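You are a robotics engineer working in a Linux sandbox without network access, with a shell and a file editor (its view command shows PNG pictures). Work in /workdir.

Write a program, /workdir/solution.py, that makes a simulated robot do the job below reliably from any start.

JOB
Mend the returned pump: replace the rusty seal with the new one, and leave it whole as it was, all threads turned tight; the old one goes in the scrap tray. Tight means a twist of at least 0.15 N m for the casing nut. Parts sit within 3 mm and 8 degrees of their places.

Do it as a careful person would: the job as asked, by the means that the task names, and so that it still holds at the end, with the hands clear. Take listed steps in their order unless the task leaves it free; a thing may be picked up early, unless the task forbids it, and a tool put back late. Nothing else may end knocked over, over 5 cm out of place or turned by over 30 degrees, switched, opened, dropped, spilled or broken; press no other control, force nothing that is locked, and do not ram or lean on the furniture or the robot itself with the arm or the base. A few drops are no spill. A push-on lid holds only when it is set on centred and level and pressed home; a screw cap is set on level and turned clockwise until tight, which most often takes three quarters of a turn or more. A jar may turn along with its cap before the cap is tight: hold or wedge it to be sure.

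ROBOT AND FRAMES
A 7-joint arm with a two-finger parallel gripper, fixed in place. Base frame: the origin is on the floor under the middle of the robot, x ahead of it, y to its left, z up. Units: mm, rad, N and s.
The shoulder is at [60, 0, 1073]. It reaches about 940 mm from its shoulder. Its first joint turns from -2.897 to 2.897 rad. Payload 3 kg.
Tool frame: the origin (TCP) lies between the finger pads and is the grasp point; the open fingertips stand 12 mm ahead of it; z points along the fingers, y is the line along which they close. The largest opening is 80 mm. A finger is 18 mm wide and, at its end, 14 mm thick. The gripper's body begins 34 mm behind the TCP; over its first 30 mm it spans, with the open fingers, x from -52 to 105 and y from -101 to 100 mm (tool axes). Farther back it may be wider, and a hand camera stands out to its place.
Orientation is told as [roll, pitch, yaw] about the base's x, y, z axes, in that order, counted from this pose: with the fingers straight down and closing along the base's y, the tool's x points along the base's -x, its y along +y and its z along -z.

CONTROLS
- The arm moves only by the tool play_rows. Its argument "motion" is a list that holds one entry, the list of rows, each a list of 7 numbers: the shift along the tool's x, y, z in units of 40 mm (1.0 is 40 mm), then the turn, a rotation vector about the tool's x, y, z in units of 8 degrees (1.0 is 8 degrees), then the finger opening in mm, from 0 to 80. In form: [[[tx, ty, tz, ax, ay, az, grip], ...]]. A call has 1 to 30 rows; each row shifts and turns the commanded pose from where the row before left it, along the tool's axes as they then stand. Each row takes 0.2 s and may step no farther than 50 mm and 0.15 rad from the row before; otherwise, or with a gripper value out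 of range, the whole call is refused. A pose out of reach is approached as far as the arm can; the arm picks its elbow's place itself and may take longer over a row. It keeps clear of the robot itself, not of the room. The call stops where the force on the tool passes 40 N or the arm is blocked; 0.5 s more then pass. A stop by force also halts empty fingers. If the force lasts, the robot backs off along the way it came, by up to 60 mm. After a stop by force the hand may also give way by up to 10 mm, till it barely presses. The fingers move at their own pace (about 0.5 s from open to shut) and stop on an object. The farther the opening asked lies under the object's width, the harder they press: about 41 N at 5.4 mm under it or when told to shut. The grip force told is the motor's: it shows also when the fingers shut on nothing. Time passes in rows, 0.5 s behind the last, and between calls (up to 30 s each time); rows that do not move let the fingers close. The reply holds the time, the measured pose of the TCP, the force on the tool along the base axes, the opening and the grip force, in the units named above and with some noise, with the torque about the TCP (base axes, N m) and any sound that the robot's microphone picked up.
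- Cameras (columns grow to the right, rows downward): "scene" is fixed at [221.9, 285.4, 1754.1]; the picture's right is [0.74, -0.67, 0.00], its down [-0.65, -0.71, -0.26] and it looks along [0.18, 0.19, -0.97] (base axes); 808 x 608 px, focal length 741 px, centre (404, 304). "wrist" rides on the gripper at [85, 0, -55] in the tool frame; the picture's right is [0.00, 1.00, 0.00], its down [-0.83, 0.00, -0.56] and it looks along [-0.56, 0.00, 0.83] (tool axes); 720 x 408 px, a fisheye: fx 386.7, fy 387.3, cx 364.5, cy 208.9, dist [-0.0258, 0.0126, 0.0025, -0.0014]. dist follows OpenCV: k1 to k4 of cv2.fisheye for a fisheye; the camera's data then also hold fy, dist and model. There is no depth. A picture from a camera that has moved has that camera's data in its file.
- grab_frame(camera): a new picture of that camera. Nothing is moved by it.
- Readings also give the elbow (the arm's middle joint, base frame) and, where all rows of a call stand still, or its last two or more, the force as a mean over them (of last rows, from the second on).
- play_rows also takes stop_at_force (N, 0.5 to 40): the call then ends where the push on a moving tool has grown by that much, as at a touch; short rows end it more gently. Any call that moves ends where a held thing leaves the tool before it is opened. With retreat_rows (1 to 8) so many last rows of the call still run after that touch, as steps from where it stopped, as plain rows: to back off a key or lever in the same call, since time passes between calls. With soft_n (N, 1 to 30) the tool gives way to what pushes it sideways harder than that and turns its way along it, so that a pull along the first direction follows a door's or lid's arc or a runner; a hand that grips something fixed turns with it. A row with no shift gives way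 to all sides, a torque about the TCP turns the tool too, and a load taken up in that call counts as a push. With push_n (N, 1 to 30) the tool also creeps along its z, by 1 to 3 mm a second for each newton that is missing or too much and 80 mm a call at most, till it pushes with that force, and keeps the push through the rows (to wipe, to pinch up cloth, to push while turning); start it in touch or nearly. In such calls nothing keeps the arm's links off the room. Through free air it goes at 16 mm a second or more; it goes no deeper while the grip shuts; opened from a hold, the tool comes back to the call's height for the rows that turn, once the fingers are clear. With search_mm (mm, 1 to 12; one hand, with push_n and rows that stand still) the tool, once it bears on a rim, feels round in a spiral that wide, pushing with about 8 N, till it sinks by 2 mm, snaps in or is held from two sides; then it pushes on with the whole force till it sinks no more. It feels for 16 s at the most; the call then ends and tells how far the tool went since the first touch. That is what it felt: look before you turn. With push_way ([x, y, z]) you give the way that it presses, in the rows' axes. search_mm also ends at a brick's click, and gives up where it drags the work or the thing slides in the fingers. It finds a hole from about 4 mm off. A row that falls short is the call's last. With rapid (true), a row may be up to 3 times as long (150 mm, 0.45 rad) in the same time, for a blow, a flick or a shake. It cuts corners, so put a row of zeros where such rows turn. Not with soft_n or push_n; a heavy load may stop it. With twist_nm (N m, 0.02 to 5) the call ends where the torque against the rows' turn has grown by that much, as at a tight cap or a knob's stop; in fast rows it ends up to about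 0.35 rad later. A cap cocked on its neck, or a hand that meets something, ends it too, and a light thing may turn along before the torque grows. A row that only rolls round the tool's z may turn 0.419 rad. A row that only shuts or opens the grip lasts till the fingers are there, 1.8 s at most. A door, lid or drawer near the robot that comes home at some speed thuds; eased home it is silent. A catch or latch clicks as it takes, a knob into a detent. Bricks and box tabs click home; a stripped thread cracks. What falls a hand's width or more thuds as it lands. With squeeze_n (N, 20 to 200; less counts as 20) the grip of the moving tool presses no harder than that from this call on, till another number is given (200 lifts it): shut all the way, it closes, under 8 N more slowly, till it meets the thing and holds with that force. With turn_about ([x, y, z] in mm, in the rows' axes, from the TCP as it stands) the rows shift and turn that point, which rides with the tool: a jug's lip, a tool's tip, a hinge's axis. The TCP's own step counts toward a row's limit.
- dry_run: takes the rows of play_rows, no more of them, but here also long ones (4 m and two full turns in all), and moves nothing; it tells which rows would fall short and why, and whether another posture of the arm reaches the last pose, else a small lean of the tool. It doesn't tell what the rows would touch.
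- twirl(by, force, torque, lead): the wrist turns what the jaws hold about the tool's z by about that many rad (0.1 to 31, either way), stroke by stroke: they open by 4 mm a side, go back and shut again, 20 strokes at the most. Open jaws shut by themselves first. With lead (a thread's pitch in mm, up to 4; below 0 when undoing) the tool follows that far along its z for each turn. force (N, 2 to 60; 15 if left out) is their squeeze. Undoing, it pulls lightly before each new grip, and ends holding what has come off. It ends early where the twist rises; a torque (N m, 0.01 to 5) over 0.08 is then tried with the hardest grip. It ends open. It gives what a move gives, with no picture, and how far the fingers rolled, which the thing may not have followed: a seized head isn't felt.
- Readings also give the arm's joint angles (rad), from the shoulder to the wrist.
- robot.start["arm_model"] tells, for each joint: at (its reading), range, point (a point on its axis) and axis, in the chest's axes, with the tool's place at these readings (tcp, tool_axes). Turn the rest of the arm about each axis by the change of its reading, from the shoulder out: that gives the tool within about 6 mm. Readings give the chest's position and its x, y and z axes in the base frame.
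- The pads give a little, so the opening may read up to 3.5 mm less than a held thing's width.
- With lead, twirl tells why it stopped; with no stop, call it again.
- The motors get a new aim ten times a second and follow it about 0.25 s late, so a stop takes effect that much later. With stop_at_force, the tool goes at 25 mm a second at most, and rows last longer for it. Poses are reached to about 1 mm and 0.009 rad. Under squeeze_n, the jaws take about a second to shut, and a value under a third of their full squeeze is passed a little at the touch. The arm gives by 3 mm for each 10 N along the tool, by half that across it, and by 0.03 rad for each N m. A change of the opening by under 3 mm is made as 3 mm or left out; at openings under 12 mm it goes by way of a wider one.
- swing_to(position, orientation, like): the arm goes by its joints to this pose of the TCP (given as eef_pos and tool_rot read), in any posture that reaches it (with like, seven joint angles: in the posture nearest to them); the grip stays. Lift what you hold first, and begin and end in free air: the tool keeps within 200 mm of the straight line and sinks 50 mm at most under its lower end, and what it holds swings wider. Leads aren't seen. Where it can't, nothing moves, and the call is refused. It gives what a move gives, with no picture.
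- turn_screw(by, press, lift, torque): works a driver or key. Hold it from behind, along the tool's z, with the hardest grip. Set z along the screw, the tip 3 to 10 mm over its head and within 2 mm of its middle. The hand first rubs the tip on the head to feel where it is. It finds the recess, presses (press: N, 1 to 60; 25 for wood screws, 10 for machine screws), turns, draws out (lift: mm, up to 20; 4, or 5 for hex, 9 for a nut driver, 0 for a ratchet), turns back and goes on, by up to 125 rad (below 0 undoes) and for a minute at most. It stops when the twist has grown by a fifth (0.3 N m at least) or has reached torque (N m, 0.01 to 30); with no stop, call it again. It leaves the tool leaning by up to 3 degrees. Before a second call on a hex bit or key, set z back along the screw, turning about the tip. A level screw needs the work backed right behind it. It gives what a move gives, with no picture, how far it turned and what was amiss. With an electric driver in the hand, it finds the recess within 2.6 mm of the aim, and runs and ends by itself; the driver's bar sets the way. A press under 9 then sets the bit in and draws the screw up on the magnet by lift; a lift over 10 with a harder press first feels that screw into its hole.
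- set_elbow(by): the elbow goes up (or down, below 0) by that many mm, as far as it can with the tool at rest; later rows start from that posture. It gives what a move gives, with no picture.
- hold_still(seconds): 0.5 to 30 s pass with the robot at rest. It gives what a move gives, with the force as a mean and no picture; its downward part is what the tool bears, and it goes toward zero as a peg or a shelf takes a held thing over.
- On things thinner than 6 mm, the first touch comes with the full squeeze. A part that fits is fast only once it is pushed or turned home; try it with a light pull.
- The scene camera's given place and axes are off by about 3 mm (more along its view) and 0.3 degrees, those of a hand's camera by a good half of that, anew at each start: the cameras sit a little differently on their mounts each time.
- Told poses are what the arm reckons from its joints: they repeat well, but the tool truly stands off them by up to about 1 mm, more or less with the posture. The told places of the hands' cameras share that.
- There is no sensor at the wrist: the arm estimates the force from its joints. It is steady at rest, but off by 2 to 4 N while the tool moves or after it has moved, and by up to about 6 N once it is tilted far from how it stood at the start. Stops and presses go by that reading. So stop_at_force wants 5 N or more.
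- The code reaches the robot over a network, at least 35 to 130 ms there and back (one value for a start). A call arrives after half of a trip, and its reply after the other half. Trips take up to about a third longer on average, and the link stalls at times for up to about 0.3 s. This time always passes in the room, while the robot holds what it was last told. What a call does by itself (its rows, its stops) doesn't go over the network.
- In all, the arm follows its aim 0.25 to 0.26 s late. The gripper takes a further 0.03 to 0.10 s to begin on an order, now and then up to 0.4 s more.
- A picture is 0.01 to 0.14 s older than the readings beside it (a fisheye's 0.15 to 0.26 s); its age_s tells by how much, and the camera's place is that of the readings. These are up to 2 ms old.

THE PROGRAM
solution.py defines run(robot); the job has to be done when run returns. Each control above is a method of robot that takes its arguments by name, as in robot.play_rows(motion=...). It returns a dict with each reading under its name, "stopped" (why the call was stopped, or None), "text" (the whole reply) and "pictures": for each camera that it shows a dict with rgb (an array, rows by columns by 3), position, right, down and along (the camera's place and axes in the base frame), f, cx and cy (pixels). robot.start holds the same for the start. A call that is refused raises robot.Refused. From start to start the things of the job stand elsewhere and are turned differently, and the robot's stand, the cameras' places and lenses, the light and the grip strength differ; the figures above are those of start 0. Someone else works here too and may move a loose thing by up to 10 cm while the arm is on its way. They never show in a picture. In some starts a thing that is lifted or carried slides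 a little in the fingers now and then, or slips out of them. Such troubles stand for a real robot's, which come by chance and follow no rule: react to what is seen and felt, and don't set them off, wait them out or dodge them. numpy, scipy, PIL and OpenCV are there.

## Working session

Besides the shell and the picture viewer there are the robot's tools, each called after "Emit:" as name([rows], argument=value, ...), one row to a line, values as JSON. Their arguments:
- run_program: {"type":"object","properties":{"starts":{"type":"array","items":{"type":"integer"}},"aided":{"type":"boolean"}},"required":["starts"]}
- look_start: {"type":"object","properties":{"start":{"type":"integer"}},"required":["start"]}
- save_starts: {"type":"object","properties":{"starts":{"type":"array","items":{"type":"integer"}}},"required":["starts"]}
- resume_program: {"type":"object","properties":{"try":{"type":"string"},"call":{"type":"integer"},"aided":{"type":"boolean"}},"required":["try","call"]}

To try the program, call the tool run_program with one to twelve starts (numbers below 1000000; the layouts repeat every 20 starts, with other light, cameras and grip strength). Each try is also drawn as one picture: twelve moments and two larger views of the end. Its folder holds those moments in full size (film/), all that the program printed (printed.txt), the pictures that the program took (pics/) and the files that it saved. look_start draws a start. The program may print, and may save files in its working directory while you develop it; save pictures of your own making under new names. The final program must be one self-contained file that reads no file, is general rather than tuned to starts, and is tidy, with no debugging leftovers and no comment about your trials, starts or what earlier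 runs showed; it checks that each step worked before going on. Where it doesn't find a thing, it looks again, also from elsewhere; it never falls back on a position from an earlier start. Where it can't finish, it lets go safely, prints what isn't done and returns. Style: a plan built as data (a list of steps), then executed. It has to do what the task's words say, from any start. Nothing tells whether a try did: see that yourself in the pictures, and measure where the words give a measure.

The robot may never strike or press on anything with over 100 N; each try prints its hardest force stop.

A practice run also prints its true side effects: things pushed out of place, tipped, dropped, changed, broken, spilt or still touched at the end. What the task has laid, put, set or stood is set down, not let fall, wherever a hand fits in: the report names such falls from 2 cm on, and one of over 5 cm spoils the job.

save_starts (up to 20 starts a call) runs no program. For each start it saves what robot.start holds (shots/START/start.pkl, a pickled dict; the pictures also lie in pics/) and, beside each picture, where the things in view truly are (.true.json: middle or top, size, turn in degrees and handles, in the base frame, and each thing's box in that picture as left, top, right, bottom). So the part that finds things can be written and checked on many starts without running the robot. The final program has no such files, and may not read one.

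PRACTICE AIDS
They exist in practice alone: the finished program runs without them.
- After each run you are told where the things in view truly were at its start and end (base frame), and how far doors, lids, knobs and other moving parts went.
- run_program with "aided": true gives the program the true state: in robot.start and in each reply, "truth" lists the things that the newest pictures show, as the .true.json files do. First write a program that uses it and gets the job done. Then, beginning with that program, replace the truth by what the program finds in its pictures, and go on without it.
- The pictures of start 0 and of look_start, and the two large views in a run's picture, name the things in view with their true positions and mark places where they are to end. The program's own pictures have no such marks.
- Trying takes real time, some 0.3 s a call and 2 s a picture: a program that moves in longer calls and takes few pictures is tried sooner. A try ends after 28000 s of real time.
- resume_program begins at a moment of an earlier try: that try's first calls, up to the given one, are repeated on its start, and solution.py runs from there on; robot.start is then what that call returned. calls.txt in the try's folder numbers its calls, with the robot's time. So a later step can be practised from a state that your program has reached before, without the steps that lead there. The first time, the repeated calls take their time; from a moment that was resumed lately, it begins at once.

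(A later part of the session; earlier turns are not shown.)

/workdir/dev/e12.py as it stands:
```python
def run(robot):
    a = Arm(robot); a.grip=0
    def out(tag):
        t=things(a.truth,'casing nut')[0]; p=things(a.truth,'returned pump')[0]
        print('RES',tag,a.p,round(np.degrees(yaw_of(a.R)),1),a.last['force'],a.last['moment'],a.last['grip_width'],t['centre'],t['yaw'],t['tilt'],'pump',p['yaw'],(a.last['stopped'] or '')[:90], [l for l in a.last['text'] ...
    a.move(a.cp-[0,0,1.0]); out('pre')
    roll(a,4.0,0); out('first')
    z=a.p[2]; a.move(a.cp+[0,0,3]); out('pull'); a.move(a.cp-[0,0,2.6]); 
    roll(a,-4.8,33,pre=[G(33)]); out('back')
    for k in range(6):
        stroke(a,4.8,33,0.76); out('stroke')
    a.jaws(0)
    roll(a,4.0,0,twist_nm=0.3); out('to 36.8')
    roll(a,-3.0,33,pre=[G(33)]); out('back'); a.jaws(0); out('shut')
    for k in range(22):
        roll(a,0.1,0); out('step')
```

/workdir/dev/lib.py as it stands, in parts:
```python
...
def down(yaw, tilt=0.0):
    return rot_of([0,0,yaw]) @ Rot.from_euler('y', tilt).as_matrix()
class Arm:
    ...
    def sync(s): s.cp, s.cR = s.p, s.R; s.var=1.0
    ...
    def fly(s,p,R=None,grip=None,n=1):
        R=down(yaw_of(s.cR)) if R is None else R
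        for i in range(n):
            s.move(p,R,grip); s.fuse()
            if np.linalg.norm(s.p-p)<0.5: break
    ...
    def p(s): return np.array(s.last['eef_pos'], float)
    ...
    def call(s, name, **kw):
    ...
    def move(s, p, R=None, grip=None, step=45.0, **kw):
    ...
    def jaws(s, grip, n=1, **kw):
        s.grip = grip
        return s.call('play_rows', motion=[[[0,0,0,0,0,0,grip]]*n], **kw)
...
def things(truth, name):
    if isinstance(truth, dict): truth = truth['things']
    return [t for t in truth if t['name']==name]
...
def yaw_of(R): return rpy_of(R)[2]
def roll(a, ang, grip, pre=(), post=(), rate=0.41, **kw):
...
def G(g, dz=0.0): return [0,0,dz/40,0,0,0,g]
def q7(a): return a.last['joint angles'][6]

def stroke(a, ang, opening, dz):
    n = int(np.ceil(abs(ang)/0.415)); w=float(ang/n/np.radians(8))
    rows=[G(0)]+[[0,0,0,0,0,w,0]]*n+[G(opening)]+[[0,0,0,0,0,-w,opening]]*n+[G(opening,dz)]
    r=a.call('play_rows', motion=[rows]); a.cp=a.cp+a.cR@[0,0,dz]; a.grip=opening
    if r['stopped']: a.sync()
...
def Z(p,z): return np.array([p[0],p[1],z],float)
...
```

View /workdir/runs/013_start19/film.png

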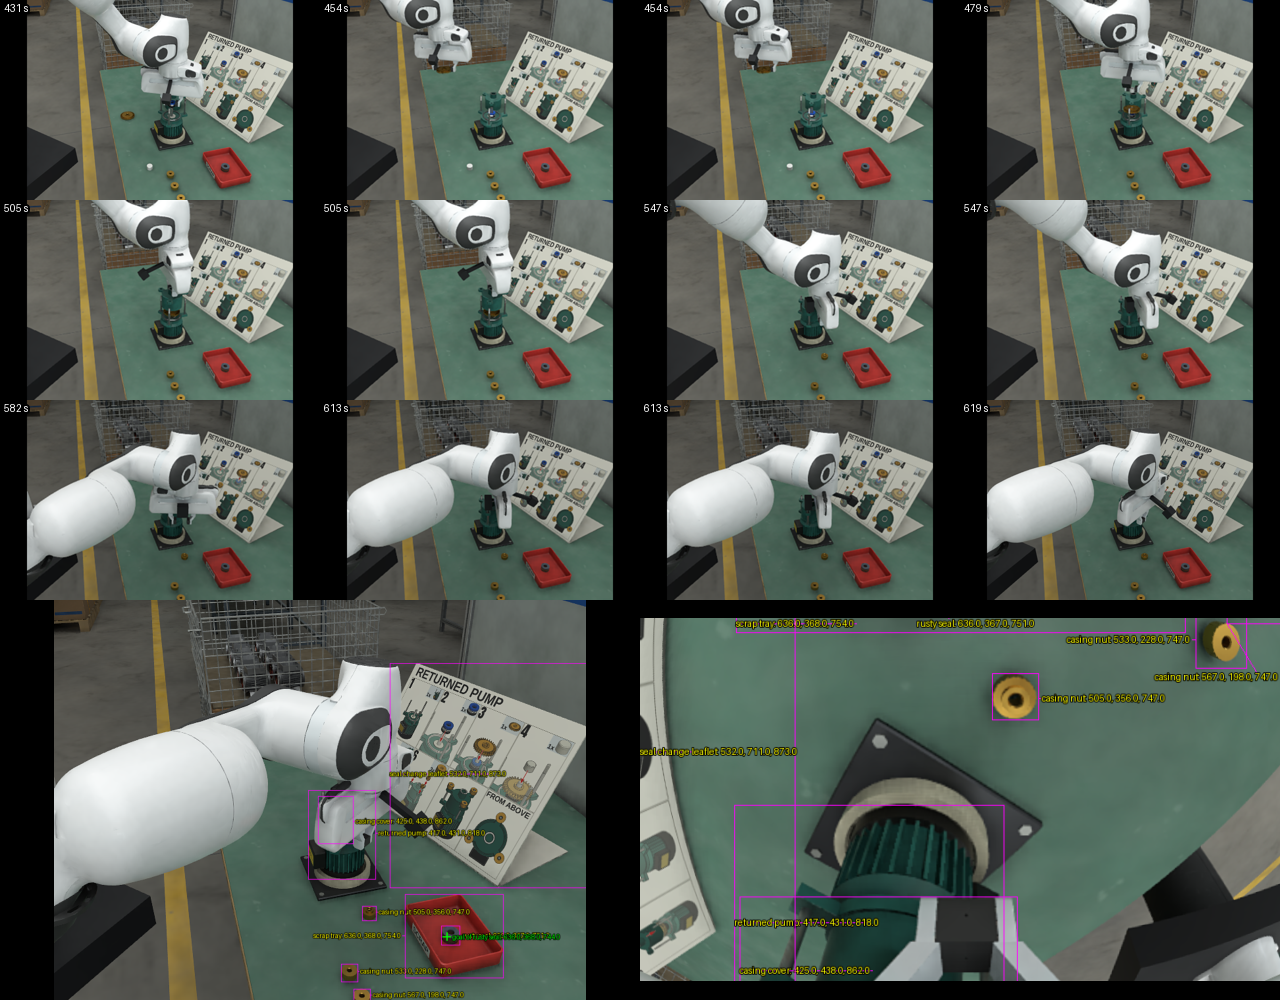

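```bash
cd /workdir; python3 - <<'EOF'
s=open('dev/e12.py').read()
s=s.replace("    a.move(a.cp-[0,0,1.0]); out('pre')","""    n=np.array([450.0,465.2,0]); out('start')
    a.fly(Z(n,940),down(np.radians(45))); out('carry')
    if a.last['grip_width']<15: return
    roll(a,-2.8-q7(a),0); a.fly(Z(n,908),n=2)
    a.call('play_rows',motion=[[G(0)]*2],push_n=5,search_mm=3); a.sync(); out('search')
    if a.last['grip_width']<15 or a.p[2]>898: return
    a.move(a.cp-[0,0,1.0]); out('pre')""")
open('dev/e12.py','w').write(s)
EOF
cat dev/lib.py dev/e12.py > solution.py
```

```text
(no output)
```

Emit:
resume_program(try="012_start19", call=286, aided=true)

```text
start 19: the program ran to its end; ended at 603 s after 42 calls; force stops 1, the hardest at 40 N; side effects: rp nut0 is still touched; picture: runs/014_start19/film.png
truly, at the start (base frame, mm): new seal middle [238.0, 534.0, 747.0], turned 18.0 degrees; casing cover middle [425.0, 439.0, 862.0], turned -45.0 degrees; casing nut middle [451.0, 465.0, 883.0], turned -45.0 degrees; casing nut middle [371.0, 444.0, 883.0], turned -45.0 degrees; casing nut middle [430.0, 385.0, 883.0], turned -45.0 degrees; scrap top [636.0, 368.0, 744.0], turned -45.0 degrees; returned pump middle [417.0, 431.0, 818.0], turned -45.0 degrees; scrap tray middle [636.0, 368.0, 754.0], turned -45.0 degrees; seal change leaflet middle [532.0, 711.0, 873.0], turned -29.0 degrees
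truly, at the end (base frame, mm): casing cover middle [426.0, 440.0, 863.0], turned -44.0 degrees; casing nut middle [451.0, 466.0, 883.0], turned 168.0 degrees; casing nut middle [533.0, 228.0, 747.0], turned 33.0 degrees; casing nut middle [567.0, 198.0, 747.0], turned 27.0 degrees; rusty seal middle [636.0, 367.0, 751.0], turned -43.0 degrees; scrap top [636.0, 368.0, 744.0], turned -45.0 degrees; returned pump middle [418.0, 431.0, 819.0], turned -44.0 degrees; scrap tray middle [636.0, 368.0, 754.0], turned -45.0 degrees; seal change leaflet middle [532.0, 711.0, 873.0], turned -29.0 degrees
0.1] | m: [-0.03 -0.01 0.23] | w: 21.1 | gf: 31.9 | q: [0.141 0.567 0.778 1.974 -0.541 0.819 -0.873] | stops so far: 2 the hardest at 40 N
RES step [449.9 466.5 890.7] 120.2 [1.6, 6.0, -0.1] [-0.03, -0.01, 0.23] 21.1 [451.0, 466.0, 883.0] -157.0 0 pump -43.0  []
# 37 play_rows {} rows 1 2.7s []
     t: 598.4 | p: [450.0 466.4 890.6] | rot: [-0.002 0.0 1.995] | force: [3.0 6.1 0.9] | m: [0.03 0.23 0.13] | w: 21.1 | gf: 31.8 | q: [0.159 0.557 0.757 1.976 -0.525 0.812 -0.778] | stops so far: 2 the hardest at 40 N
RES step [450.  466.4 890.6] 114.3 [3.0, 6.1, 0.9] [0.03, 0.23, 0.13] 21.1 [451.0, 466.0, 883.0] -163.0 0 pump -43.0  []
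# 38 play_rows {} rows 1 2.2s []
     t: 599.3 | p: [450.2 466.5 890.5] | rot: [0.0 0.004 1.896] | force: [0.9 6.1 0.6] | m: [0.27 0.21 0.16] | w: 21.1 | gf: 32.0 | q: [0.178 0.55 0.738 1.974 -0.51 0.813 -0.688] | stops so far: 2 the hardest at 40 N
RES step [450.2 466.5 890.5] 108.6 [0.9, 6.1, 0.6] [0.27, 0.21, 0.16] 21.1 [451.0, 466.0, 883.0] -169.0 0 pump -43.0  []
# 39 play_rows {} rows 1 2.3s []
     t: 600.1 | p: [450.3 466.5 890.5] | rot: [0.0 0.002 1.79] | force: [3.3 5.4 -0.6] | m: [0.11 0.23 0.02] | w: 21.1 | gf: 31.7 | q: [0.194 0.541 0.721 1.976 -0.492 0.806 -0.595] | stops so far: 2 the hardest at 40 N
RES step [450.3 466.5 890.5] 102.6 [3.3, 5.4, -0.6] [0.11, 0.23, 0.02] 21.1 [451.0, 466.0, 883.0] -175.0 0 pump -43.0  []
# 40 play_rows {} rows 1 2.4s []
     t: 601.0 | p: [450.5 466.3 890.6] | rot: [0.002 -0.002 1.695] | force: [2.6 5.5 -0.5] | m: [0.08 0.13 0.09] | w: 21.1 | gf: 32.0 | q: [0.208 0.534 0.705 1.977 -0.476 0.799 -0.511] | stops so far: 2 the hardest at 40 N
RES step [450.5 466.3 890.6] 97.1 [2.6, 5.5, -0.5] [0.08, 0.13, 0.09] 21.1 [451.0, 466.0, 883.0] 179.0 0 pump -43.0  []
# 41 play_rows {} rows 1 2.5s []
     t: 602.0 | p: [450.5 466.3 890.5] | rot: [0.0 0.0 1.59] | force: [3.1 5.0 0.4] | m: [0.22 -0.02 0.08] | w: 21.1 | gf: 32.0 | q: [0.227 0.527 0.684 1.979 -0.463 0.796 -0.415] | stops so far: 2 the hardest at 40 N
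RES step [450.5 466.3 890.5] 91.1 [3.1, 5.0, 0.4] [0.22, -0.02, 0.08] 21.1 [451.0, 466.0, 883.0] 173.0 0 pump -44.0  []
# 42 play_rows {} rows 1 2.4s []
     t: 602.8 | p: [450.6 466.1 890.2] | rot: [0.0 -0.001 1.496] | force: [1.5 5.8 0.0] | m: [0.01 0.18 -0.02] | w: 21.1 | gf: 31.4 | q: [0.239 0.52 0.667 1.981 -0.447 0.789 -0.33] | stops so far: 2 the hardest at 40 N
RES step [450.6 466.1 890.2] 85.7 [1.5, 5.8, 0.0] [0.01, 0.18, -0.02] 21.1 [451.0, 466.0, 883.0] 168.0 0 pump -44.0  []
```

```bash
cd /workdir; grep RES runs/014*/printed.txt | cut -c1-220 | sed 's/\.0,/,/g; s/, / /g'; tail -1 runs/014*/calls.txt
```

```text
RES start [502.  262.5 953.9] 45.2 [1.4 0.2 -0.6] [-0.05 -0.08 -0.1] 20.7 [502 262 947.0] 36.0 0 pump -43.0  []
RES carry [450.9 465.1 938.5] 45.0 [2 -0.9 0.2] [0.13 0.21 0.05] 20.7 [451 465 932.0] 36.0 0 pump -43.0  []
RES search [449.9 465.1 895.4] -137.1 [1.3 1 1.9] [-0.13 0.25 0.18] 20.7 [451 466 889.0] -148.0 0 pump -43.0 stopped in row 2: it sank and bears again or is held from two sides; the commanded pose i ['mean f
RES pre [449.9 465.1 895.3] -137.1 [1.1 0 4.6] [-0.16 0.27 0.17] 20.7 [451 466 889.0] -148.0 0 pump -43.0  []
RES first [451.  465.6 894.8] -6.5 [4.1 1.6 -0.2] [0.17 -0.06 0.11] 20.7 [451 466 888.0] -18.0 0 pump -43.0  []
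RES pull [450.7 465.2 895.2] -6.5 [4.1 2.3 -4.3] [0.28 -0.07 0.06] 20.7 [450 465 889.0] -19.0 0 pump -43.0  []
RES back [450.1 464.9 895. ] -91.0 [2.1 -0.7 0.3] [0.06 0.27 -0.06] 32.8 [451 466 888.0] -19.0 0 pump -43.0  []
RES stroke [450.2 465.7 894.2] -91.0 [0.9 -0.5 0.0] [0.03 0.12 0.05] 32.8 [451 466 888.0] 82.0 0 pump -43.0  []
RES stroke [450.2 465.4 892.9] -90.9 [1.3 -0.6 1.0] [0.05 0 0.12] 32.8 [451 466 887.0] 170.0 0 pump -43.0  []
RES stroke [450.1 465.  892.5] -91.0 [2.3 0.3 0.4] [-0.11 0.25 -0.1] 32.8 [451 466 886.0] -101.0 0 pump -43.0  []
RES stroke [449.8 465.7 891.6] -91.2 [0.9 0.2 0.3] [0.11 0.18 -0.11] 32.8 [451 466 885.0] -15.0 0 pump -43.0  []
RES stroke [450.3 465.1 890.8] -91.3 [2 -0.8 1.2] [0.04 0.09 -0.07] 32.8 [451 466 885.0] 78.0 0 pump -43.0  []
RES stroke [449.8 465.3 890.6] -91.2 [1.2 -0.7 0.5] [-0.02 -0.01 0.01] 32.8 [451 466 884.0] 169.0 0 pump -43.0  []
RES to 36.8 [450.7 466.  890.1] 39.3 [4.2 4.5 0.0] [0.03 0.16 -0.01] 20.7 [450 466 884.0] -64.0 0 pump -43.0  []
RES back [450.  465.1 890.2] -148.4 [1.9 0 0.4] [0.01 0.11 -0.09] 32.8 [451 467 883.0] -65.0 0 pump -43.0  []
RES shut [449.8 465.9 890.4] -148.5 [1.2 1.7 0.6] [0.09 0.1 -0.07] 21.1 [451 467 883.0] -65.0 0 pump -43.0  ['mean force: [1.48 1.1 0.58]']
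RES step [449.8 465.9 890.4] -154.1 [-0.1 3.3 0.9] [0.17 0.12 -0.11] 21.1 [451 466 883.0] -71.0 0 pump -43.0  []
RES step [449.8 466.  890.4] -159.7 [-0.4 3.4 1.0] [0.04 0.37 -0.1] 21.1 [451 466 883.0] -76.0 0 pump -43.0  []
RES step [449.7 466.1 890.4] -165.7 [0.3 3.5 0.3] [-0.02 0.02 -0.01] 21.1 [451 466 883.0] -82.0 0 pump -43.0  []
RES step [449.7 466.2 890.4] -171.2 [-0.9 4.8 0.8] [-0.26 0.14 -0.01] 21.1 [451 466 883.0] -88.0 0 pump -43.0  []
RES step [449.7 466.4 890.4] -177.1 [-0.2 4.3 0.8] [-0.17 0.04 0.01] 21.1 [451 466 883.0] -94.0 0 pump -43.0  []
RES step [449.4 466.3 890.5] 177.3 [-0.5 3.4 1.0] [-0.03 0.13 0.17] 21.1 [451 466 883.0] -99.0 0 pump -43.0  []
RES step [449.4 466.4 890.5] 171.3 [0.4 2.6 1.1] [0.22 0.3 0.0] 21.1 [451 466 883.0] -106.0 0 pump -43.0  []
RES step [449.4 466.5 890.5] 165.9 [0.5 4.3 1.3] [0.05 0.16 0.12] 21.1 [451 466 883.0] -111.0 0 pump -43.0  []
RES step [449.5 466.6 890.4] 160.0 [0.9 4.4 0.9] [0.1 0.27 0.07] 21.1 [451 466 883.0] -117.0 0 pump -43.0  []
RES step [449.5 466.7 890.4] 154.4 [0.1 3.7 -0.2] [0.3 0.18 0.04] 21.1 [451 466 883.0] -123.0 0 pump -43.0  []
RES step [449.5 466.6 890.5] 148.4 [2.5 5.3 0.1] [0 0.32 0.02] 21.1 [451 466 883.0] -129.0 0 pump -43.0  []
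RES step [449.7 466.4 890.7] 142.7 [3 6.9 0.6] [-0.03 0.45 -0.14] 21.1 [451 466 883.0] -135.0 0 pump -43.0  []
RES step [449.8 466.6 890.6] 137.1 [3.3 7.1 -0.2] [0.02 0.28 0.04] 21.1 [451 466 883.0] -140.0 0 pump -43.0  []
RES step [449.8 466.7 890.6] 131.3 [3.9 5.9 0.9] [0.08 0.3 -0.15] 21.1 [451 466 883.0] -146.0 0 pump -43.0  []
RES step [449.8 466.6 890.7] 125.8 [2.5 5.7 -0.4] [0.02 0.18 0.01] 21.1 [451 466 883.0] -152.0 0 pump -43.0  []
RES step [449.9 466.5 890.7] 120.2 [1.6 6 -0.1] [-0.03 -0.01 0.23] 21.1 [451 466 883.0] -157.0 0 pump -43.0  []
RES step [450.  466.4 890.6] 114.3 [3 6.1 0.9] [0.03 0.23 0.13] 21.1 [451 466 883.0] -163.0 0 pump -43.0  []
RES step [450.2 466.5 890.5] 108.6 [0.9 6.1 0.6] [0.27 0.21 0.16] 21.1 [451 466 883.0] -169.0 0 pump -43.0  []
RES step [450.3 466.5 890.5] 102.6 [3.3 5.4 -0.6] [0.11 0.23 0.02] 21.1 [451 466 883.0] -175.0 0 pump -43.0  []
RES step [450.5 466.3 890.6] 97.1 [2.6 5.5 -0.5] [0.08 0.13 0.09] 21.1 [451 466 883.0] 179.0 0 pump -43.0  []
RES step [450.5 466.3 890.5] 91.1 [3.1 5 0.4] [0.22 -0.02 0.08] 21.1 [451 466 883.0] 173.0 0 pump -44.0  []
RES step [450.6 466.1 890.2] 85.7 [1.5 5.8 0.0] [0.01 0.18 -0.02] 21.1 [451 466 883.0] 168.0 0 pump -44.0  []
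328 602.8 s play_rows
```

```bash
cd /workdir; cat > dev/e13.py <<'EOF'
def run(robot):
    a = Arm(robot); a.grip=0
    def out(tag):
        t=things(a.truth,'casing nut')[0]; p=things(a.truth,'returned pump')[0]
        print('RES',tag,a.p,round(np.degrees(yaw_of(a.R)),1),a.last['force'],a.last['moment'],a.last['grip_width'],t['centre'],t['yaw'],t['tilt'],'pump',p['centre'],p['yaw'],(a.last['stopped'] or '')[:120], [l for l in a.last['text'].split('\n') if 'heard' in l or 'went' in l or 'roll' in l])
    out('start')
    roll(a,-1.5,33,pre=[G(33)]); out('back'); a.jaws(0); out('shut')
    for k in range(20):
        roll(a,0.12,0); out('step')
    a.jaws(33); out('open')
EOF
cat dev/lib.py dev/e13.py > solution.py
```

```text
(no output)
```

Emit:
resume_program(try="014_start19", call=328, aided=true)

```text
start 19: the program ran to its end; ended at 624 s after 23 calls; force stops 0; side effects: none; picture: runs/015_start19/film.png
truly, at the start (base frame, mm): new seal middle [238.0, 534.0, 747.0], turned 18.0 degrees; casing cover middle [425.0, 439.0, 862.0], turned -45.0 degrees; casing nut middle [451.0, 465.0, 883.0], turned -45.0 degrees; casing nut middle [371.0, 444.0, 883.0], turned -45.0 degrees; casing nut middle [430.0, 385.0, 883.0], turned -45.0 degrees; scrap top [636.0, 368.0, 744.0], turned -45.0 degrees; returned pump middle [417.0, 431.0, 818.0], turned -45.0 degrees; scrap tray middle [636.0, 368.0, 754.0], turned -45.0 degrees; seal change leaflet middle [532.0, 711.0, 873.0], turned -29.0 degrees
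truly, at the end (base frame, mm): casing cover middle [426.0, 440.0, 862.0], turned -44.0 degrees; casing nut middle [451.0, 466.0, 883.0], turned 124.0 degrees; casing nut middle [533.0, 228.0, 747.0], turned 33.0 degrees; casing nut middle [567.0, 198.0, 747.0], turned 27.0 degrees; rusty seal middle [636.0, 367.0, 751.0], turned -43.0 degrees; scrap top [636.0, 368.0, 744.0], turned -45.0 degrees; returned pump middle [418.0, 431.0, 818.0], turned -44.0 degrees; scrap tray middle [636.0, 368.0, 754.0], turned -45.0 degrees; seal change leaflet middle [532.0, 711.0, 873.0], turned -29.0 degrees
3] 68.5 [5.4, 0.9, -0.3] [0.13, 0.31, -0.04] 20.7 [451.0, 466.0, 883.0] 128.0 0 pump [418.0, 431.0, 818.0] -44.0  []
# 18 play_rows {} rows 1 1.9s []
     t: 619.7 | p: [450.6 465.4 890.3] | rot: [0.0 0.0 1.072] | force: [4.4 1.1 0.5] | m: [0.13 -0.06 0.11] | w: 20.7 | gf: 31.7 | q: [0.321 0.489 0.578 1.99 -0.379 0.77 0.051] | stops so far: 2 the hardest at 40 N
RES step [450.6 465.4 890.3] 61.4 [4.4, 1.1, 0.5] [0.13, -0.06, 0.11] 20.7 [451.0, 466.0, 883.0] 128.0 0 pump [418.0, 431.0, 818.0] -44.0  []
# 19 play_rows {} rows 1 1.7s []
     t: 620.5 | p: [450.2 465.0 890.2] | rot: [0.0 0.004 0.955] | force: [2.4 -1.3 0.0] | m: [0.11 0.23 0.25] | w: 20.7 | gf: 32.1 | q: [0.34 0.483 0.557 1.988 -0.36 0.771 0.155] | stops so far: 2 the hardest at 40 N
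RES step [450.2 465.  890.2] 54.7 [2.4, -1.3, 0.0] [0.11, 0.23, 0.25] 20.7 [451.0, 466.0, 883.0] 127.0 0 pump [418.0, 431.0, 818.0] -44.0  []
# 20 play_rows {} rows 1 2.1s []
     t: 621.3 | p: [450.1 464.8 890.4] | rot: [0.0 0.003 0.838] | force: [1.2 -1.1 0.4] | m: [0.14 0.2 0.24] | w: 20.7 | gf: 32.3 | q: [0.361 0.476 0.536 1.99 -0.346 0.77 0.262] | stops so far: 2 the hardest at 40 N
RES step [450.1 464.8 890.4] 48.0 [1.2, -1.1, 0.4] [0.14, 0.2, 0.24] 20.7 [451.0, 466.0, 883.0] 126.0 0 pump [418.0, 431.0, 818.0] -44.0  []
# 21 play_rows {} rows 1 2.0s []
     t: 622.2 | p: [450.0 464.9 890.4] | rot: [0.0 0.003 0.714] | force: [0.8 -1.1 0.0] | m: [0.11 0.17 0.15] | w: 21.1 | gf: 31.7 | q: [0.382 0.471 0.513 1.99 -0.328 0.766 0.375] | stops so far: 2 the hardest at 40 N
RES step [450.  464.9 890.4] 40.9 [0.8, -1.1, 0.0] [0.11, 0.17, 0.15] 21.1 [451.0, 466.0, 883.0] 124.0 0 pump [418.0, 431.0, 818.0] -44.0  []
# 22 play_rows {} rows 1 1.9s []
     t: 623.1 | p: [449.9 465.0 890.4] | rot: [-0.002 0.004 0.59] | force: [1.1 0.0 0.7] | m: [0.04 0.02 0.01] | w: 21.1 | gf: 32.0 | q: [0.403 0.466 0.49 1.991 -0.312 0.761 0.489] | stops so far: 2 the hardest at 40 N
RES step [449.9 465.  890.4] 33.8 [1.1, 0.0, 0.7] [0.04, 0.02, 0.01] 21.1 [451.0, 466.0, 883.0] 124.0 0 pump [418.0, 431.0, 818.0] -44.0  []
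# 23 play_rows {} rows 1 1.2s []
     t: 624.1 | p: [449.9 464.9 890.4] | rot: [0.0 0.004 0.59] | force: [1.3 -0.2 0.6] | mean force: [1.24 -0.14 0.64] | m: [0.04 0.03 -0.13] | w: 33.1 | gf: 0.1 | q: [0.403 0.466 0.49 1.991 -0.312 0.761 0.489] | stops so far: 2 the hardest at 40 N
RES open [449.9 464.9 890.4] 33.8 [1.3, -0.2, 0.6] [0.04, 0.03, -0.13] 33.1 [451.0, 466.0, 883.0] 124.0 0 pump [418.0, 431.0, 818.0] -44.0  []
```

```bash
cd /workdir; d=$(ls -d runs/* | tail -1); echo $d; grep RES $d/printed.txt | cut -c1-220 | sed 's/\.0,/,/g; s/, / /g'; tail -1 $d/calls.txt
```

```text
runs/015_start19
RES start [450.6 466.4 890.5] 85.7 [1.5 5.8 0.0] [0.01 0.18 -0.02] 21.1 [451 466 883.0] 168.0 0 pump [418 431 819.0] -44.0  []
RES back [449.8 464.8 890.2] 171.8 [1.3 -0.3 0.2] [0.05 0.18 -0.12] 32.8 [451 466 883.0] 168.0 0 pump [418 431 818.0] -44.0  []
RES shut [450.2 466.  890.8] 171.7 [2.3 1.9 0.9] [0.05 0.29 -0.08] 20.7 [451 466 883.0] 168.0 0 pump [418 431 818.0] -44.0  []
RES step [450.2 466.  890.7] 164.8 [1.8 4.1 1.8] [-0.16 0.29 0.13] 20.7 [451 466 883.0] 161.0 0 pump [418 431 818.0] -44.0  []
RES step [450.3 466.1 890.7] 158.0 [1.1 4.1 2.8] [-0.21 0.27 0.03] 20.7 [451 466 883.0] 154.0 0 pump [418 431 818.0] -44.0  []
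RES step [450.3 466.1 890.7] 150.9 [3.5 5.3 1.8] [0.14 0.26 0.16] 20.7 [451 466 883.0] 147.0 0 pump [418 431 819.0] -44.0  []
RES step [450.3 466.2 890.7] 144.1 [4.2 5.6 0.6] [0 0.12 0.1] 20.7 [451 466 883.0] 143.0 0 pump [418 431 819.0] -44.0  []
RES step [450.4 466.2 890.7] 137.3 [3.1 5.6 0.3] [0.05 0.27 0.15] 20.7 [451 466 883.0] 143.0 0 pump [418 431 819.0] -44.0  []
RES step [450.8 465.8 890.6] 130.2 [4.4 2.7 0.5] [-0.03 0.25 -0.05] 20.7 [451 466 883.0] 142.0 0 pump [418 431 819.0] -44.0  []
RES step [450.7 465.9 890.6] 123.6 [4.9 2.4 0.9] [-0.04 0.15 0.11] 20.7 [451 466 883.0] 139.0 0 pump [418 431 818.0] -44.0  []
RES step [450.8 465.8 890.6] 116.8 [4.4 2.3 0.5] [0.03 0.17 0.03] 20.7 [451 466 883.0] 134.0 0 pump [418 431 818.0] -44.0  []
RES step [451.  465.3 890.6] 110.0 [2.1 1.5 1.2] [0.07 0.14 0.42] 21.1 [451 466 883.0] 132.0 0 pump [418 431 818.0] -44.0  []
RES step [450.9 465.1 890.7] 102.9 [3.7 2.1 1.1] [-0.01 0.13 0.06] 21.1 [451 466 883.0] 131.0 0 pump [418 431 818.0] -44.0  []
RES step [450.8 465.2 890.6] 95.9 [5.8 -0.4 1.0] [0.14 0.13 0.27] 21.1 [451 466 883.0] 131.0 0 pump [418 431 818.0] -44.0  []
RES step [450.9 464.4 890.6] 88.7 [3.6 0.2 0.8] [0.1 0.32 0.06] 20.7 [451 466 883.0] 131.0 0 pump [418 431 818.0] -44.0  []
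RES step [450.7 465.5 890.4] 82.1 [6 -0.3 0.8] [0 0.14 0.39] 20.7 [451 466 883.0] 130.0 0 pump [418 431 819.0] -44.0  []
RES step [450.6 465.1 890.3] 75.3 [5.8 -0.8 -0.1] [0 0.14 0.18] 20.7 [451 466 883.0] 129.0 0 pump [418 431 818.0] -44.0  []
RES step [450.5 465.  890.3] 68.5 [5.4 0.9 -0.3] [0.13 0.31 -0.04] 20.7 [451 466 883.0] 128.0 0 pump [418 431 818.0] -44.0  []
RES step [450.6 465.4 890.3] 61.4 [4.4 1.1 0.5] [0.13 -0.06 0.11] 20.7 [451 466 883.0] 128.0 0 pump [418 431 818.0] -44.0  []
RES step [450.2 465.  890.2] 54.7 [2.4 -1.3 0.0] [0.11 0.23 0.25] 20.7 [451 466 883.0] 127.0 0 pump [418 431 818.0] -44.0  []
RES step [450.1 464.8 890.4] 48.0 [1.2 -1.1 0.4] [0.14 0.2 0.24] 20.7 [451 466 883.0] 126.0 0 pump [418 431 818.0] -44.0  []
RES step [450.  464.9 890.4] 40.9 [0.8 -1.1 0.0] [0.11 0.17 0.15] 21.1 [451 466 883.0] 124.0 0 pump [418 431 818.0] -44.0  []
RES step [449.9 465.  890.4] 33.8 [1.1 0 0.7] [0.04 0.02 0.01] 21.1 [451 466 883.0] 124.0 0 pump [418 431 818.0] -44.0  []
RES open [449.9 464.9 890.4] 33.8 [1.3 -0.2 0.6] [0.04 0.03 -0.13] 33.1 [451 466 883.0] 124.0 0 pump [418 431 818.0] -44.0  []
351 624.1 s play_rows
```

```bash
cd /workdir; cat > dev/e14.py <<'EOF'
def run(robot):
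    a = Arm(robot); a.grip=33
    def out(tag):
        t=things(a.truth,'casing nut')[0]; p=things(a.truth,'returned pump')[0]
        print('RES',tag,a.p,round(np.degrees(yaw_of(a.R)),1),a.last['force'],a.last['moment'],a.last['grip_width'],a.last['grip_force'],t['yaw'],'pump',p['yaw'],(a.last['stopped'] or '')[:150], [l for l in a.last['text'].split('\n') if 'heard' in l or 'went' in l or 'roll' in l or 'twist' in l])
    out('start')
    p,R=a.p,a.R
    for g in (33,0):
        for tw in (0.1,0.15,0.2,0.25,0.3,0.4,0.5,0.7):
            a.move(p,R,33); a.jaws(g)
            roll(a,1.0,g,rate=0.1,twist_nm=tw); out('g%d tw%.2f'%(g,tw)); a.jaws(33)
    a.move(p,R,33)
    for tq in (0.2,0.3,0.5):
        a.call('twirl',by=1.5,lead=1.0,force=30,torque=tq); out('twirl %.2f'%tq)
EOF
cat dev/lib.py dev/e14.py > solution.py
```

```text
(no output)
```

Emit:
resume_program(try="015_start19", call=351, aided=true)

```text
start 19: the program ran to its end; ended at 752 s after 68 calls; force stops 0; side effects: none; picture: runs/016_start19/film.png
truly, at the start (base frame, mm): new seal middle [238.0, 534.0, 747.0], turned 18.0 degrees; casing cover middle [425.0, 439.0, 862.0], turned -45.0 degrees; casing nut middle [451.0, 465.0, 883.0], turned -45.0 degrees; casing nut middle [371.0, 444.0, 883.0], turned -45.0 degrees; casing nut middle [430.0, 385.0, 883.0], turned -45.0 degrees; scrap top [636.0, 368.0, 744.0], turned -45.0 degrees; returned pump middle [417.0, 431.0, 818.0], turned -45.0 degrees; scrap tray middle [636.0, 368.0, 754.0], turned -45.0 degrees; seal change leaflet middle [532.0, 711.0, 873.0], turned -29.0 degrees
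truly, at the end (base frame, mm): casing cover middle [426.0, 440.0, 862.0], turned -44.0 degrees; casing nut middle [451.0, 466.0, 883.0], turned 105.0 degrees; casing nut middle [533.0, 228.0, 747.0], turned 33.0 degrees; casing nut middle [567.0, 198.0, 747.0], turned 27.0 degrees; rusty seal middle [636.0, 367.0, 751.0], turned -43.0 degrees; scrap top [636.0, 368.0, 744.0], turned -45.0 degrees; returned pump middle [418.0, 431.0, 818.0], turned -44.0 degrees; scrap tray middle [636.0, 368.0, 754.0], turned -45.0 degrees; seal change leaflet middle [532.0, 711.0, 873.0], turned -29.0 degrees
6.2 890.3] | rot: [0.0 0.0 -0.409] | force: [3.1 4.0 0.3] | m: [0.15 0.29 0.07] | w: 20.7 | gf: 32.0 | q: [0.632 0.426 0.251 1.998 -0.155 0.735 1.386] | stops so far: 2 the hardest at 40 N
RES g0 tw0.70 [449.7 466.2 890.3] -23.4 [3.1, 4.0, 0.3] [0.15, 0.29, 0.07] 20.7 32.0 112.0 pump -44.0  []
# 64 play_rows {} rows 1 2.4s []
     t: 715.9 | p: [449.7 466.3 890.2] | rot: [-0.002 0.0 -0.41] | force: [1.1 -0.4 0.3] | mean force: [1.19 -0.22 0.18] | m: [0.15 0.27 -0.11] | w: 32.8 | gf: 0.0 | q: [0.634 0.428 0.251 1.997 -0.155 0.737 1.388] | stops so far: 2 the hardest at 40 N
# 65 play_rows {} rows 8 1.0s []
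     t: 718.1 | p: [448.9 464.8 890.0] | rot: [0.003 0.0 0.588] | force: [1.4 0.1 0.5] | m: [-0.05 0.08 0.15] | w: 32.8 | gf: 0.1 | q: [0.475 0.447 0.415 2.002 -0.255 0.744 0.456] | stops so far: 2 the hardest at 40 N
# 66 twirl {'by': 1.5, 'lead': 1.0, 'force': 30, 'torque': 0.2} rows  18.2s []
     t: 728.8 | p: [448.9 464.5 890.2] | rot: [0.003 -0.002 0.541] | force: [1.7 -0.6 0.8] | mean force: [1.73 -0.62 0.79] | m: [0.07 0.23 -0.02] | w: 32.8 | gf: 0.0 | q: [0.483 0.443 0.405 2.004 -0.248 0.738 0.497] | stops so far: 2 the hardest at 40 N | fingers rolled: 0.017 | strokes: 2 | stopped: the twist at the wrist rose to the torque asked for
RES twirl 0.20 [448.9 464.5 890.2] 31.0 [1.7, -0.6, 0.8] [0.07, 0.23, -0.02] 32.8 0.0 111.0 pump -44.0 the twist at the wrist rose to the torque asked for ['fingers rolled: 0.017', 'stopped: the twist at the wrist rose to the torque asked for']
# 67 twirl {'by': 1.5, 'lead': 1.0, 'force': 30, 'torque': 0.3} rows  24.7s []
     t: 743.2 | p: [450.4 465.5 890.1] | rot: [0.003 -0.005 0.094] | force: [0.1 0.3 0.4] | mean force: [0.08 0.22 0.33] | m: [-0.15 0.02 -0.02] | w: 32.8 | gf: 0.1 | q: [0.572 0.431 0.311 2.002 -0.195 0.73 0.909] | stops so far: 2 the hardest at 40 N | fingers rolled: 1.501 | strokes: 2
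RES twirl 0.30 [450.4 465.5 890.1] 5.4 [0.1, 0.3, 0.4] [-0.15, 0.02, -0.02] 32.8 0.1 107.0 pump -44.0  ['fingers rolled: 1.501']
# 68 twirl {'by': 1.5, 'lead': 1.0, 'force': 30, 'torque': 0.5} rows  17.9s []
     t: 751.6 | p: [451.1 464.1 890.3] | rot: [0.009 0.007 -1.407] | force: [0.6 0.3 1.7] | mean force: [0.66 0.18 1.51] | m: [0.0 0.16 0.09] | w: 32.8 | gf: 0.1 | q: [1.333 0.459 -0.482 2.004 0.309 0.738 2.072] | stops so far: 2 the hardest at 40 N | fingers rolled: 1.501 | strokes: 2
RES twirl 0.50 [451.1 464.1 890.3] -80.6 [0.6, 0.3, 1.7] [0.0, 0.16, 0.09] 32.8 0.1 105.0 pump -44.0  ['fingers rolled: 1.501']
```

```bash
cd /workdir; d=$(ls -d runs/* | tail -1); echo $d; grep RES $d/printed.txt | cut -c1-320 | sed 's/\.0,/,/g; s/, / /g; s/; the commanded.*\[/ [/'; tail -1 $d/calls.txt
```

```text
runs/016_start19
RES start [449.8 465.  890.4] 33.8 [1.3 -0.2 0.6] [0.04 0.03 -0.13] 33.1 0.1 124.0 pump -44.0  []
RES g33 tw0.10 [449.9 465.1 890.5] 26.7 [0.3 -0.4 -0.6] [0.18 0.06 -0.01] 33.1 0.1 124.0 pump -44.0 stopped in row 3: the torque grew by the amount asked []
RES g33 tw0.15 [450.  465.2 890.9] 20.2 [0.5 -0.2 1.2] [0.17 0.15 0.14] 33.1 0.0 124.0 pump -44.0 stopped in row 3: the torque grew by the amount asked []
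RES g33 tw0.20 [450.1 465.1 889.9] -23.5 [1.1 -0.3 1.2] [0.01 -0.01 0.01] 33.1 0.0 124.0 pump -44.0  []
RES g33 tw0.25 [450.1 464.9 890.4] -23.6 [1.3 0.3 0.5] [-0.27 0.28 0.14] 33.1 0.0 124.0 pump -44.0  []
RES g33 tw0.30 [450.2 464.6 890.3] -23.6 [1 0 0.1] [-0.12 0.09 0.11] 33.1 0.1 124.0 pump -44.0  []
RES g33 tw0.40 [450.  465.5 890.6] -23.7 [0.1 -0.2 0.1] [-0.2 0.09 -0.1] 33.1 0.0 124.0 pump -44.0  []
RES g33 tw0.50 [450.1 464.7 890.3] -23.6 [0.6 -0.6 0.9] [-0.04 0.19 -0.05] 33.1 0.0 124.0 pump -44.0  []
RES g33 tw0.70 [449.5 465.2 889.9] -23.6 [1.6 -0.5 1.0] [0.05 0.01 -0.15] 33.1 0.1 124.0 pump -44.0  []
RES g0 tw0.10 [450.  465.  890.1] 33.3 [0.6 0.3 0.9] [-0.07 0.21 -0.04] 21.1 32.1 125.0 pump -44.0 stopped in row 2: the torque grew by the amount asked []
RES g0 tw0.15 [450.  465.1 890.1] 32.0 [1 1.5 0.3] [-0.16 0.04 -0.28] 21.1 31.6 126.0 pump -44.0 stopped in row 2: the torque grew by the amount asked []
RES g0 tw0.20 [449.9 465.3 890.2] 16.5 [-0.3 -0.2 1.8] [-0.04 0.15 -0.05] 20.7 31.9 125.0 pump -44.0 stopped in row 5: the torque grew by the amount asked []
RES g0 tw0.25 [450.  465.5 890.4] 14.8 [0.9 1.2 0.4] [-0.02 0.19 -0.08] 20.7 32.8 124.0 pump -44.0 stopped in row 5: the torque grew by the amount asked []
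RES g0 tw0.30 [449.3 465.5 890.5] 3.6 [0.4 1.4 1.3] [0.11 0.14 0.02] 20.7 31.7 121.0 pump -44.0 stopped in row 6: the torque grew by the amount asked []
RES g0 tw0.40 [449.6 465.6 890.2] 7.2 [1.1 0.8 1.4] [-0.08 0.26 -0.01] 20.7 32.4 119.0 pump -44.0 stopped in row 6: the torque grew by the amount asked []
RES g0 tw0.50 [449.2 466.3 890.7] -23.4 [1.9 6.2 0.4] [-0.08 0.14 0.32] 20.7 32.3 116.0 pump -44.0  []
RES g0 tw0.70 [449.7 466.2 890.3] -23.4 [3.1 4 0.3] [0.15 0.29 0.07] 20.7 32.0 112.0 pump -44.0  []
RES twirl 0.20 [448.9 464.5 890.2] 31.0 [1.7 -0.6 0.8] [0.07 0.23 -0.02] 32.8 0.0 111.0 pump -44.0 the twist at the wrist rose to the torque asked for ['fingers rolled: 0.017' 'stopped: the twist at the wrist rose to the torque asked for']
RES twirl 0.30 [450.4 465.5 890.1] 5.4 [0.1 0.3 0.4] [-0.15 0.02 -0.02] 32.8 0.1 107.0 pump -44.0  ['fingers rolled: 1.501']
RES twirl 0.50 [451.1 464.1 890.3] -80.6 [0.6 0.3 1.7] [0 0.16 0.09] 32.8 0.1 105.0 pump -44.0  ['fingers rolled: 1.501']
419 751.6 s twirl
```

```bash
cd /workdir; cat > dev/e15.py <<'EOF'
def run(robot):
    a = Arm(robot); a.grip=33
    def nut(): return min(things(a.truth,'casing nut'), key=lambda t: np.hypot(t['centre'][0]-451,t['centre'][1]-466))
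    def out(tag):
        t=nut(); print('RES',tag,a.p,a.last['force'],a.last['moment'],t['centre'],t['yaw'])
    n=np.array([450.2,465.3,0])
    if a.p[2]>1000:
        a.fly(Z(n,960),down(np.pi/4),33)
    roll(a,1.5-q7(a),33); a.fly(Z(n,890.3),n=2); out('start')
    for k in range(7): stroke(a,-4.8,33,-0.76); out('stroke')
    a.jaws(0); a.move(a.cp+[0,0,2.5]); z=a.p[2]
    roll(a,-1.4,0); out('pre')
    for k in range(28):
        roll(a,-0.2,0); out('step')
        if a.p[2]-z>1.5 : break
EOF
cat dev/lib.py dev/e15.py > solution.py
```

```text
(no output)
```

Emit:
resume_program(try="016_start19", call=419, aided=true)

```text
start 19: the program ran to its end; ended at 823 s after 36 calls; force stops 0; side effects: rp nut0 is still touched; picture: runs/017_start19/film.png
truly, at the start (base frame, mm): new seal middle [238.0, 534.0, 747.0], turned 18.0 degrees; casing cover middle [425.0, 439.0, 862.0], turned -45.0 degrees; casing nut middle [451.0, 465.0, 883.0], turned -45.0 degrees; casing nut middle [371.0, 444.0, 883.0], turned -45.0 degrees; casing nut middle [430.0, 385.0, 883.0], turned -45.0 degrees; scrap top [636.0, 368.0, 744.0], turned -45.0 degrees; returned pump middle [417.0, 431.0, 818.0], turned -45.0 degrees; scrap tray middle [636.0, 368.0, 754.0], turned -45.0 degrees; seal change leaflet middle [532.0, 711.0, 873.0], turned -29.0 degrees
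truly, at the end (base frame, mm): casing cover middle [425.0, 440.0, 862.0], turned -43.0 degrees; casing nut middle [450.0, 466.0, 888.0], turned -140.0 degrees; casing nut middle [533.0, 228.0, 747.0], turned 33.0 degrees; casing nut middle [567.0, 198.0, 747.0], turned 27.0 degrees; rusty seal middle [636.0, 367.0, 751.0], turned -43.0 degrees; scrap top [636.0, 368.0, 744.0], turned -45.0 degrees; returned pump middle [418.0, 432.0, 819.0], turned -43.0 degrees; scrap tray middle [636.0, 368.0, 754.0], turned -45.0 degrees; seal change leaflet middle [532.0, 711.0, 873.0], turned -29.0 degrees
19, 0.03, 0.1] [451.0, 466.0, 888.0] 139.0
# 30 play_rows {} rows 1 2.5s []
     t: 817.4 | p: [450.6 466.0 896.9] | rot: [0.004 -0.005 -2.32] | force: [-0.3 -0.4 -1.7] | m: [-0.14 0.0 0.07] | w: 20.7 | gf: 31.9 | q: [0.497 0.436 0.394 1.986 -0.241 0.768 -2.93] | stops so far: 2 the hardest at 40 N
RES step [450.6 466.  896.9] [-0.3, -0.4, -1.7] [-0.14, 0.0, 0.07] [451.0, 466.0, 888.0] 151.0
# 31 play_rows {} rows 1 2.2s []
     t: 818.2 | p: [450.6 466.0 897.2] | rot: [0.0 -0.002 -2.115] | force: [3.4 2.0 -2.0] | m: [0.16 0.0 -0.04] | w: 20.7 | gf: 31.9 | q: [0.457 0.442 0.435 1.99 -0.262 0.766 -3.121] | stops so far: 2 the hardest at 40 N
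RES step [450.6 466.  897.2] [3.4, 2.0, -2.0] [0.16, 0.0, -0.04] [451.0, 466.0, 888.0] 162.0
# 32 play_rows {} rows 1 2.1s []
     t: 819.1 | p: [450.6 466.0 897.2] | rot: [-0.002 -0.002 -1.916] | force: [4.2 2.5 -2.9] | m: [-0.22 0.15 -0.03] | w: 20.7 | gf: 32.1 | q: [0.422 0.45 0.471 1.988 -0.288 0.77 -3.304] | stops so far: 2 the hardest at 40 N
RES step [450.6 466.  897.2] [4.2, 2.5, -2.9] [-0.22, 0.15, -0.03] [451.0, 466.0, 888.0] 174.0
# 33 play_rows {} rows 1 2.2s []
     t: 819.9 | p: [450.7 466.0 897.2] | rot: [-0.001 -0.002 -1.714] | force: [2.4 1.2 -2.4] | m: [-0.05 0.03 0.02] | w: 20.7 | gf: 32.0 | q: [0.386 0.459 0.51 1.986 -0.312 0.777 -3.491] | stops so far: 2 the hardest at 40 N
RES step [450.7 466.  897.2] [2.4, 1.2, -2.4] [-0.05, 0.03, 0.02] [451.0, 466.0, 888.0] -174.0
# 34 play_rows {} rows 1 2.4s []
     t: 820.8 | p: [450.5 466.1 897.3] | rot: [-0.002 -0.003 -1.517] | force: [3.7 2.4 -3.2] | m: [0.08 0.24 -0.21] | w: 20.7 | gf: 32.2 | q: [0.3 0.483 0.604 1.983 -0.382 0.791 -3.643] | stops so far: 2 the hardest at 40 N
RES step [450.5 466.1 897.3] [3.7, 2.4, -3.2] [0.08, 0.24, -0.21] [451.0, 466.0, 888.0] -163.0
# 35 play_rows {} rows 1 2.3s []
     t: 821.6 | p: [450.5 466.4 897.3] | rot: [0.0 -0.002 -1.321] | force: [3.3 2.3 -2.5] | m: [0.05 0.42 0.02] | w: 20.7 | gf: 31.9 | q: [-0.019 0.668 0.972 1.955 -0.709 0.906 -3.637] | stops so far: 2 the hardest at 40 N
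RES step [450.5 466.4 897.3] [3.3, 2.3, -2.5] [0.05, 0.42, 0.02] [451.0, 467.0, 888.0] -152.0
# 36 play_rows {} rows 1 2.8s []
     t: 822.5 | p: [450.2 466.0 897.8] | rot: [-0.002 0.005 -1.12] | force: [1.7 3.5 -3.2] | m: [0.09 0.07 -0.1] | w: 20.7 | gf: 32.0 | q: [-0.234 1.04 1.318 1.915 -1.117 1.185 -3.643] | stops so far: 2 the hardest at 40 N
RES step [450.2 466.  897.8] [1.7, 3.5, -3.2] [0.09, 0.07, -0.1] [450.0, 467.0, 888.0] -140.0
```

Emit:
run_program(starts=[19], aided=true)

```text
start 19: the program ran to its end; ended at 69 s after 32 calls; force stops 0; side effects: rp nut0 is still touched; picture: runs/018_start19/film.png
truly, at the start (base frame, mm): new seal middle [238.0, 534.0, 747.0], turned 18.0 degrees; casing cover middle [425.0, 439.0, 862.0], turned -45.0 degrees; casing nut middle [451.0, 465.0, 883.0], turned -45.0 degrees; casing nut middle [371.0, 444.0, 883.0], turned -45.0 degrees; casing nut middle [430.0, 385.0, 883.0], turned -45.0 degrees; scrap top [636.0, 368.0, 744.0], turned -45.0 degrees; returned pump middle [417.0, 431.0, 818.0], turned -45.0 degrees; scrap tray middle [636.0, 368.0, 754.0], turned -45.0 degrees; seal change leaflet middle [532.0, 711.0, 873.0], turned -29.0 degrees
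truly, at the end (base frame, mm): new seal middle [238.0, 534.0, 747.0], turned 18.0 degrees; casing cover middle [425.0, 440.0, 862.0], turned -44.0 degrees; casing nut middle [451.0, 466.0, 890.0], turned -38.0 degrees; casing nut middle [371.0, 444.0, 883.0], turned -44.0 degrees; casing nut middle [430.0, 385.0, 883.0], turned -44.0 degrees; scrap top [636.0, 368.0, 744.0], turned -45.0 degrees; returned pump middle [417.0, 432.0, 818.0], turned -44.0 degrees; scrap tray middle [636.0, 368.0, 754.0], turned -45.0 degrees; seal change leaflet middle [532.0, 711.0, 873.0], turned -29.0 degrees
{} rows 1 2.8s []
     t: 62.7 | p: [450.6 465.5 896.4] | rot: [0.0 -0.001 2.973] | force: [0.0 0.3 -5.7] | m: [-0.01 -0.1 -0.09] | w: 20.7 | gf: 31.9 | q: [0.457 0.442 0.433 1.993 -0.26 0.761 -1.927]
RES step [450.6 465.5 896.4] [0.0, 0.3, -5.7] [-0.01, -0.1, -0.09] [451.0, 466.0, 889.0] -119.0
# 26 play_rows {} rows 1 2.9s []
     t: 63.7 | p: [450.6 465.4 896.5] | rot: [-0.003 0.003 -3.107] | force: [0.1 -0.5 -5.9] | m: [-0.06 0.15 -0.01] | w: 20.7 | gf: 32.6 | q: [0.424 0.447 0.469 1.997 -0.288 0.757 -2.114]
RES step [450.6 465.4 896.5] [0.1, -0.5, -5.9] [-0.06, 0.15, -0.01] [451.0, 466.0, 889.0] -107.0
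# 27 play_rows {} rows 1 2.7s []
     t: 64.5 | p: [450.6 465.4 896.5] | rot: [-0.002 0.002 -2.911] | force: [0.0 0.1 -5.5] | m: [-0.19 0.04 0.13] | w: 20.7 | gf: 32.6 | q: [0.391 0.456 0.504 1.993 -0.312 0.764 -2.293]
RES step [450.6 465.4 896.5] [0.0, 0.1, -5.5] [-0.19, 0.04, 0.13] [451.0, 466.0, 889.0] -96.0
# 28 play_rows {} rows 1 2.7s []
     t: 65.4 | p: [450.6 465.4 896.6] | rot: [-0.002 0.002 -2.707] | force: [-0.2 -0.5 -5.8] | m: [-0.27 0.07 -0.23] | w: 20.7 | gf: 31.9 | q: [0.356 0.466 0.541 1.991 -0.337 0.77 -2.482]
RES step [450.6 465.4 896.6] [-0.2, -0.5, -5.8] [-0.27, 0.07, -0.23] [451.0, 466.0, 889.0] -84.0
# 29 play_rows {} rows 1 2.6s []
     t: 66.2 | p: [450.6 465.5 896.6] | rot: [-0.002 0.002 -2.51] | force: [-0.9 -0.3 -5.3] | m: [0.06 -0.04 0.22] | w: 20.7 | gf: 31.9 | q: [0.347 0.468 0.552 1.99 -0.344 0.773 -2.674]
RES step [450.6 465.5 896.6] [-0.9, -0.3, -5.3] [0.06, -0.04, 0.22] [451.0, 466.0, 889.0] -73.0
# 30 play_rows {} rows 1 2.6s []
     t: 67.0 | p: [450.6 465.5 896.6] | rot: [0.0 0.002 -2.306] | force: [-0.3 -0.2 -6.8] | m: [-0.14 -0.09 0.11] | w: 20.7 | gf: 31.8 | q: [0.312 0.478 0.588 1.988 -0.372 0.778 -2.859]
RES step [450.6 465.5 896.6] [-0.3, -0.2, -6.8] [-0.14, -0.09, 0.11] [451.0, 466.0, 889.0] -61.0
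# 31 play_rows {} rows 1 2.8s []
     t: 67.9 | p: [450.5 465.6 896.6] | rot: [0.0 0.002 -2.11] | force: [0.5 -0.7 -7.0] | m: [-0.07 0.02 -0.05] | w: 20.7 | gf: 32.0 | q: [0.279 0.489 0.625 1.986 -0.4 0.785 -3.039]
RES step [450.5 465.6 896.6] [0.5, -0.7, -7.0] [-0.07, 0.02, -0.05] [451.0, 466.0, 889.0] -50.0
# 32 play_rows {} rows 1 2.5s []
     t: 68.7 | p: [451.1 465.7 898.1] | rot: [0.002 0.002 -1.908] | force: [0.8 -0.1 -0.6] | m: [0.07 0.1 -0.03] | w: 20.7 | gf: 32.3 | q: [0.244 0.501 0.663 1.983 -0.428 0.794 -3.224]
RES step [451.1 465.7 898.1] [0.8, -0.1, -0.6] [0.07, 0.1, -0.03] [451.0, 466.0, 890.0] -38.0
```

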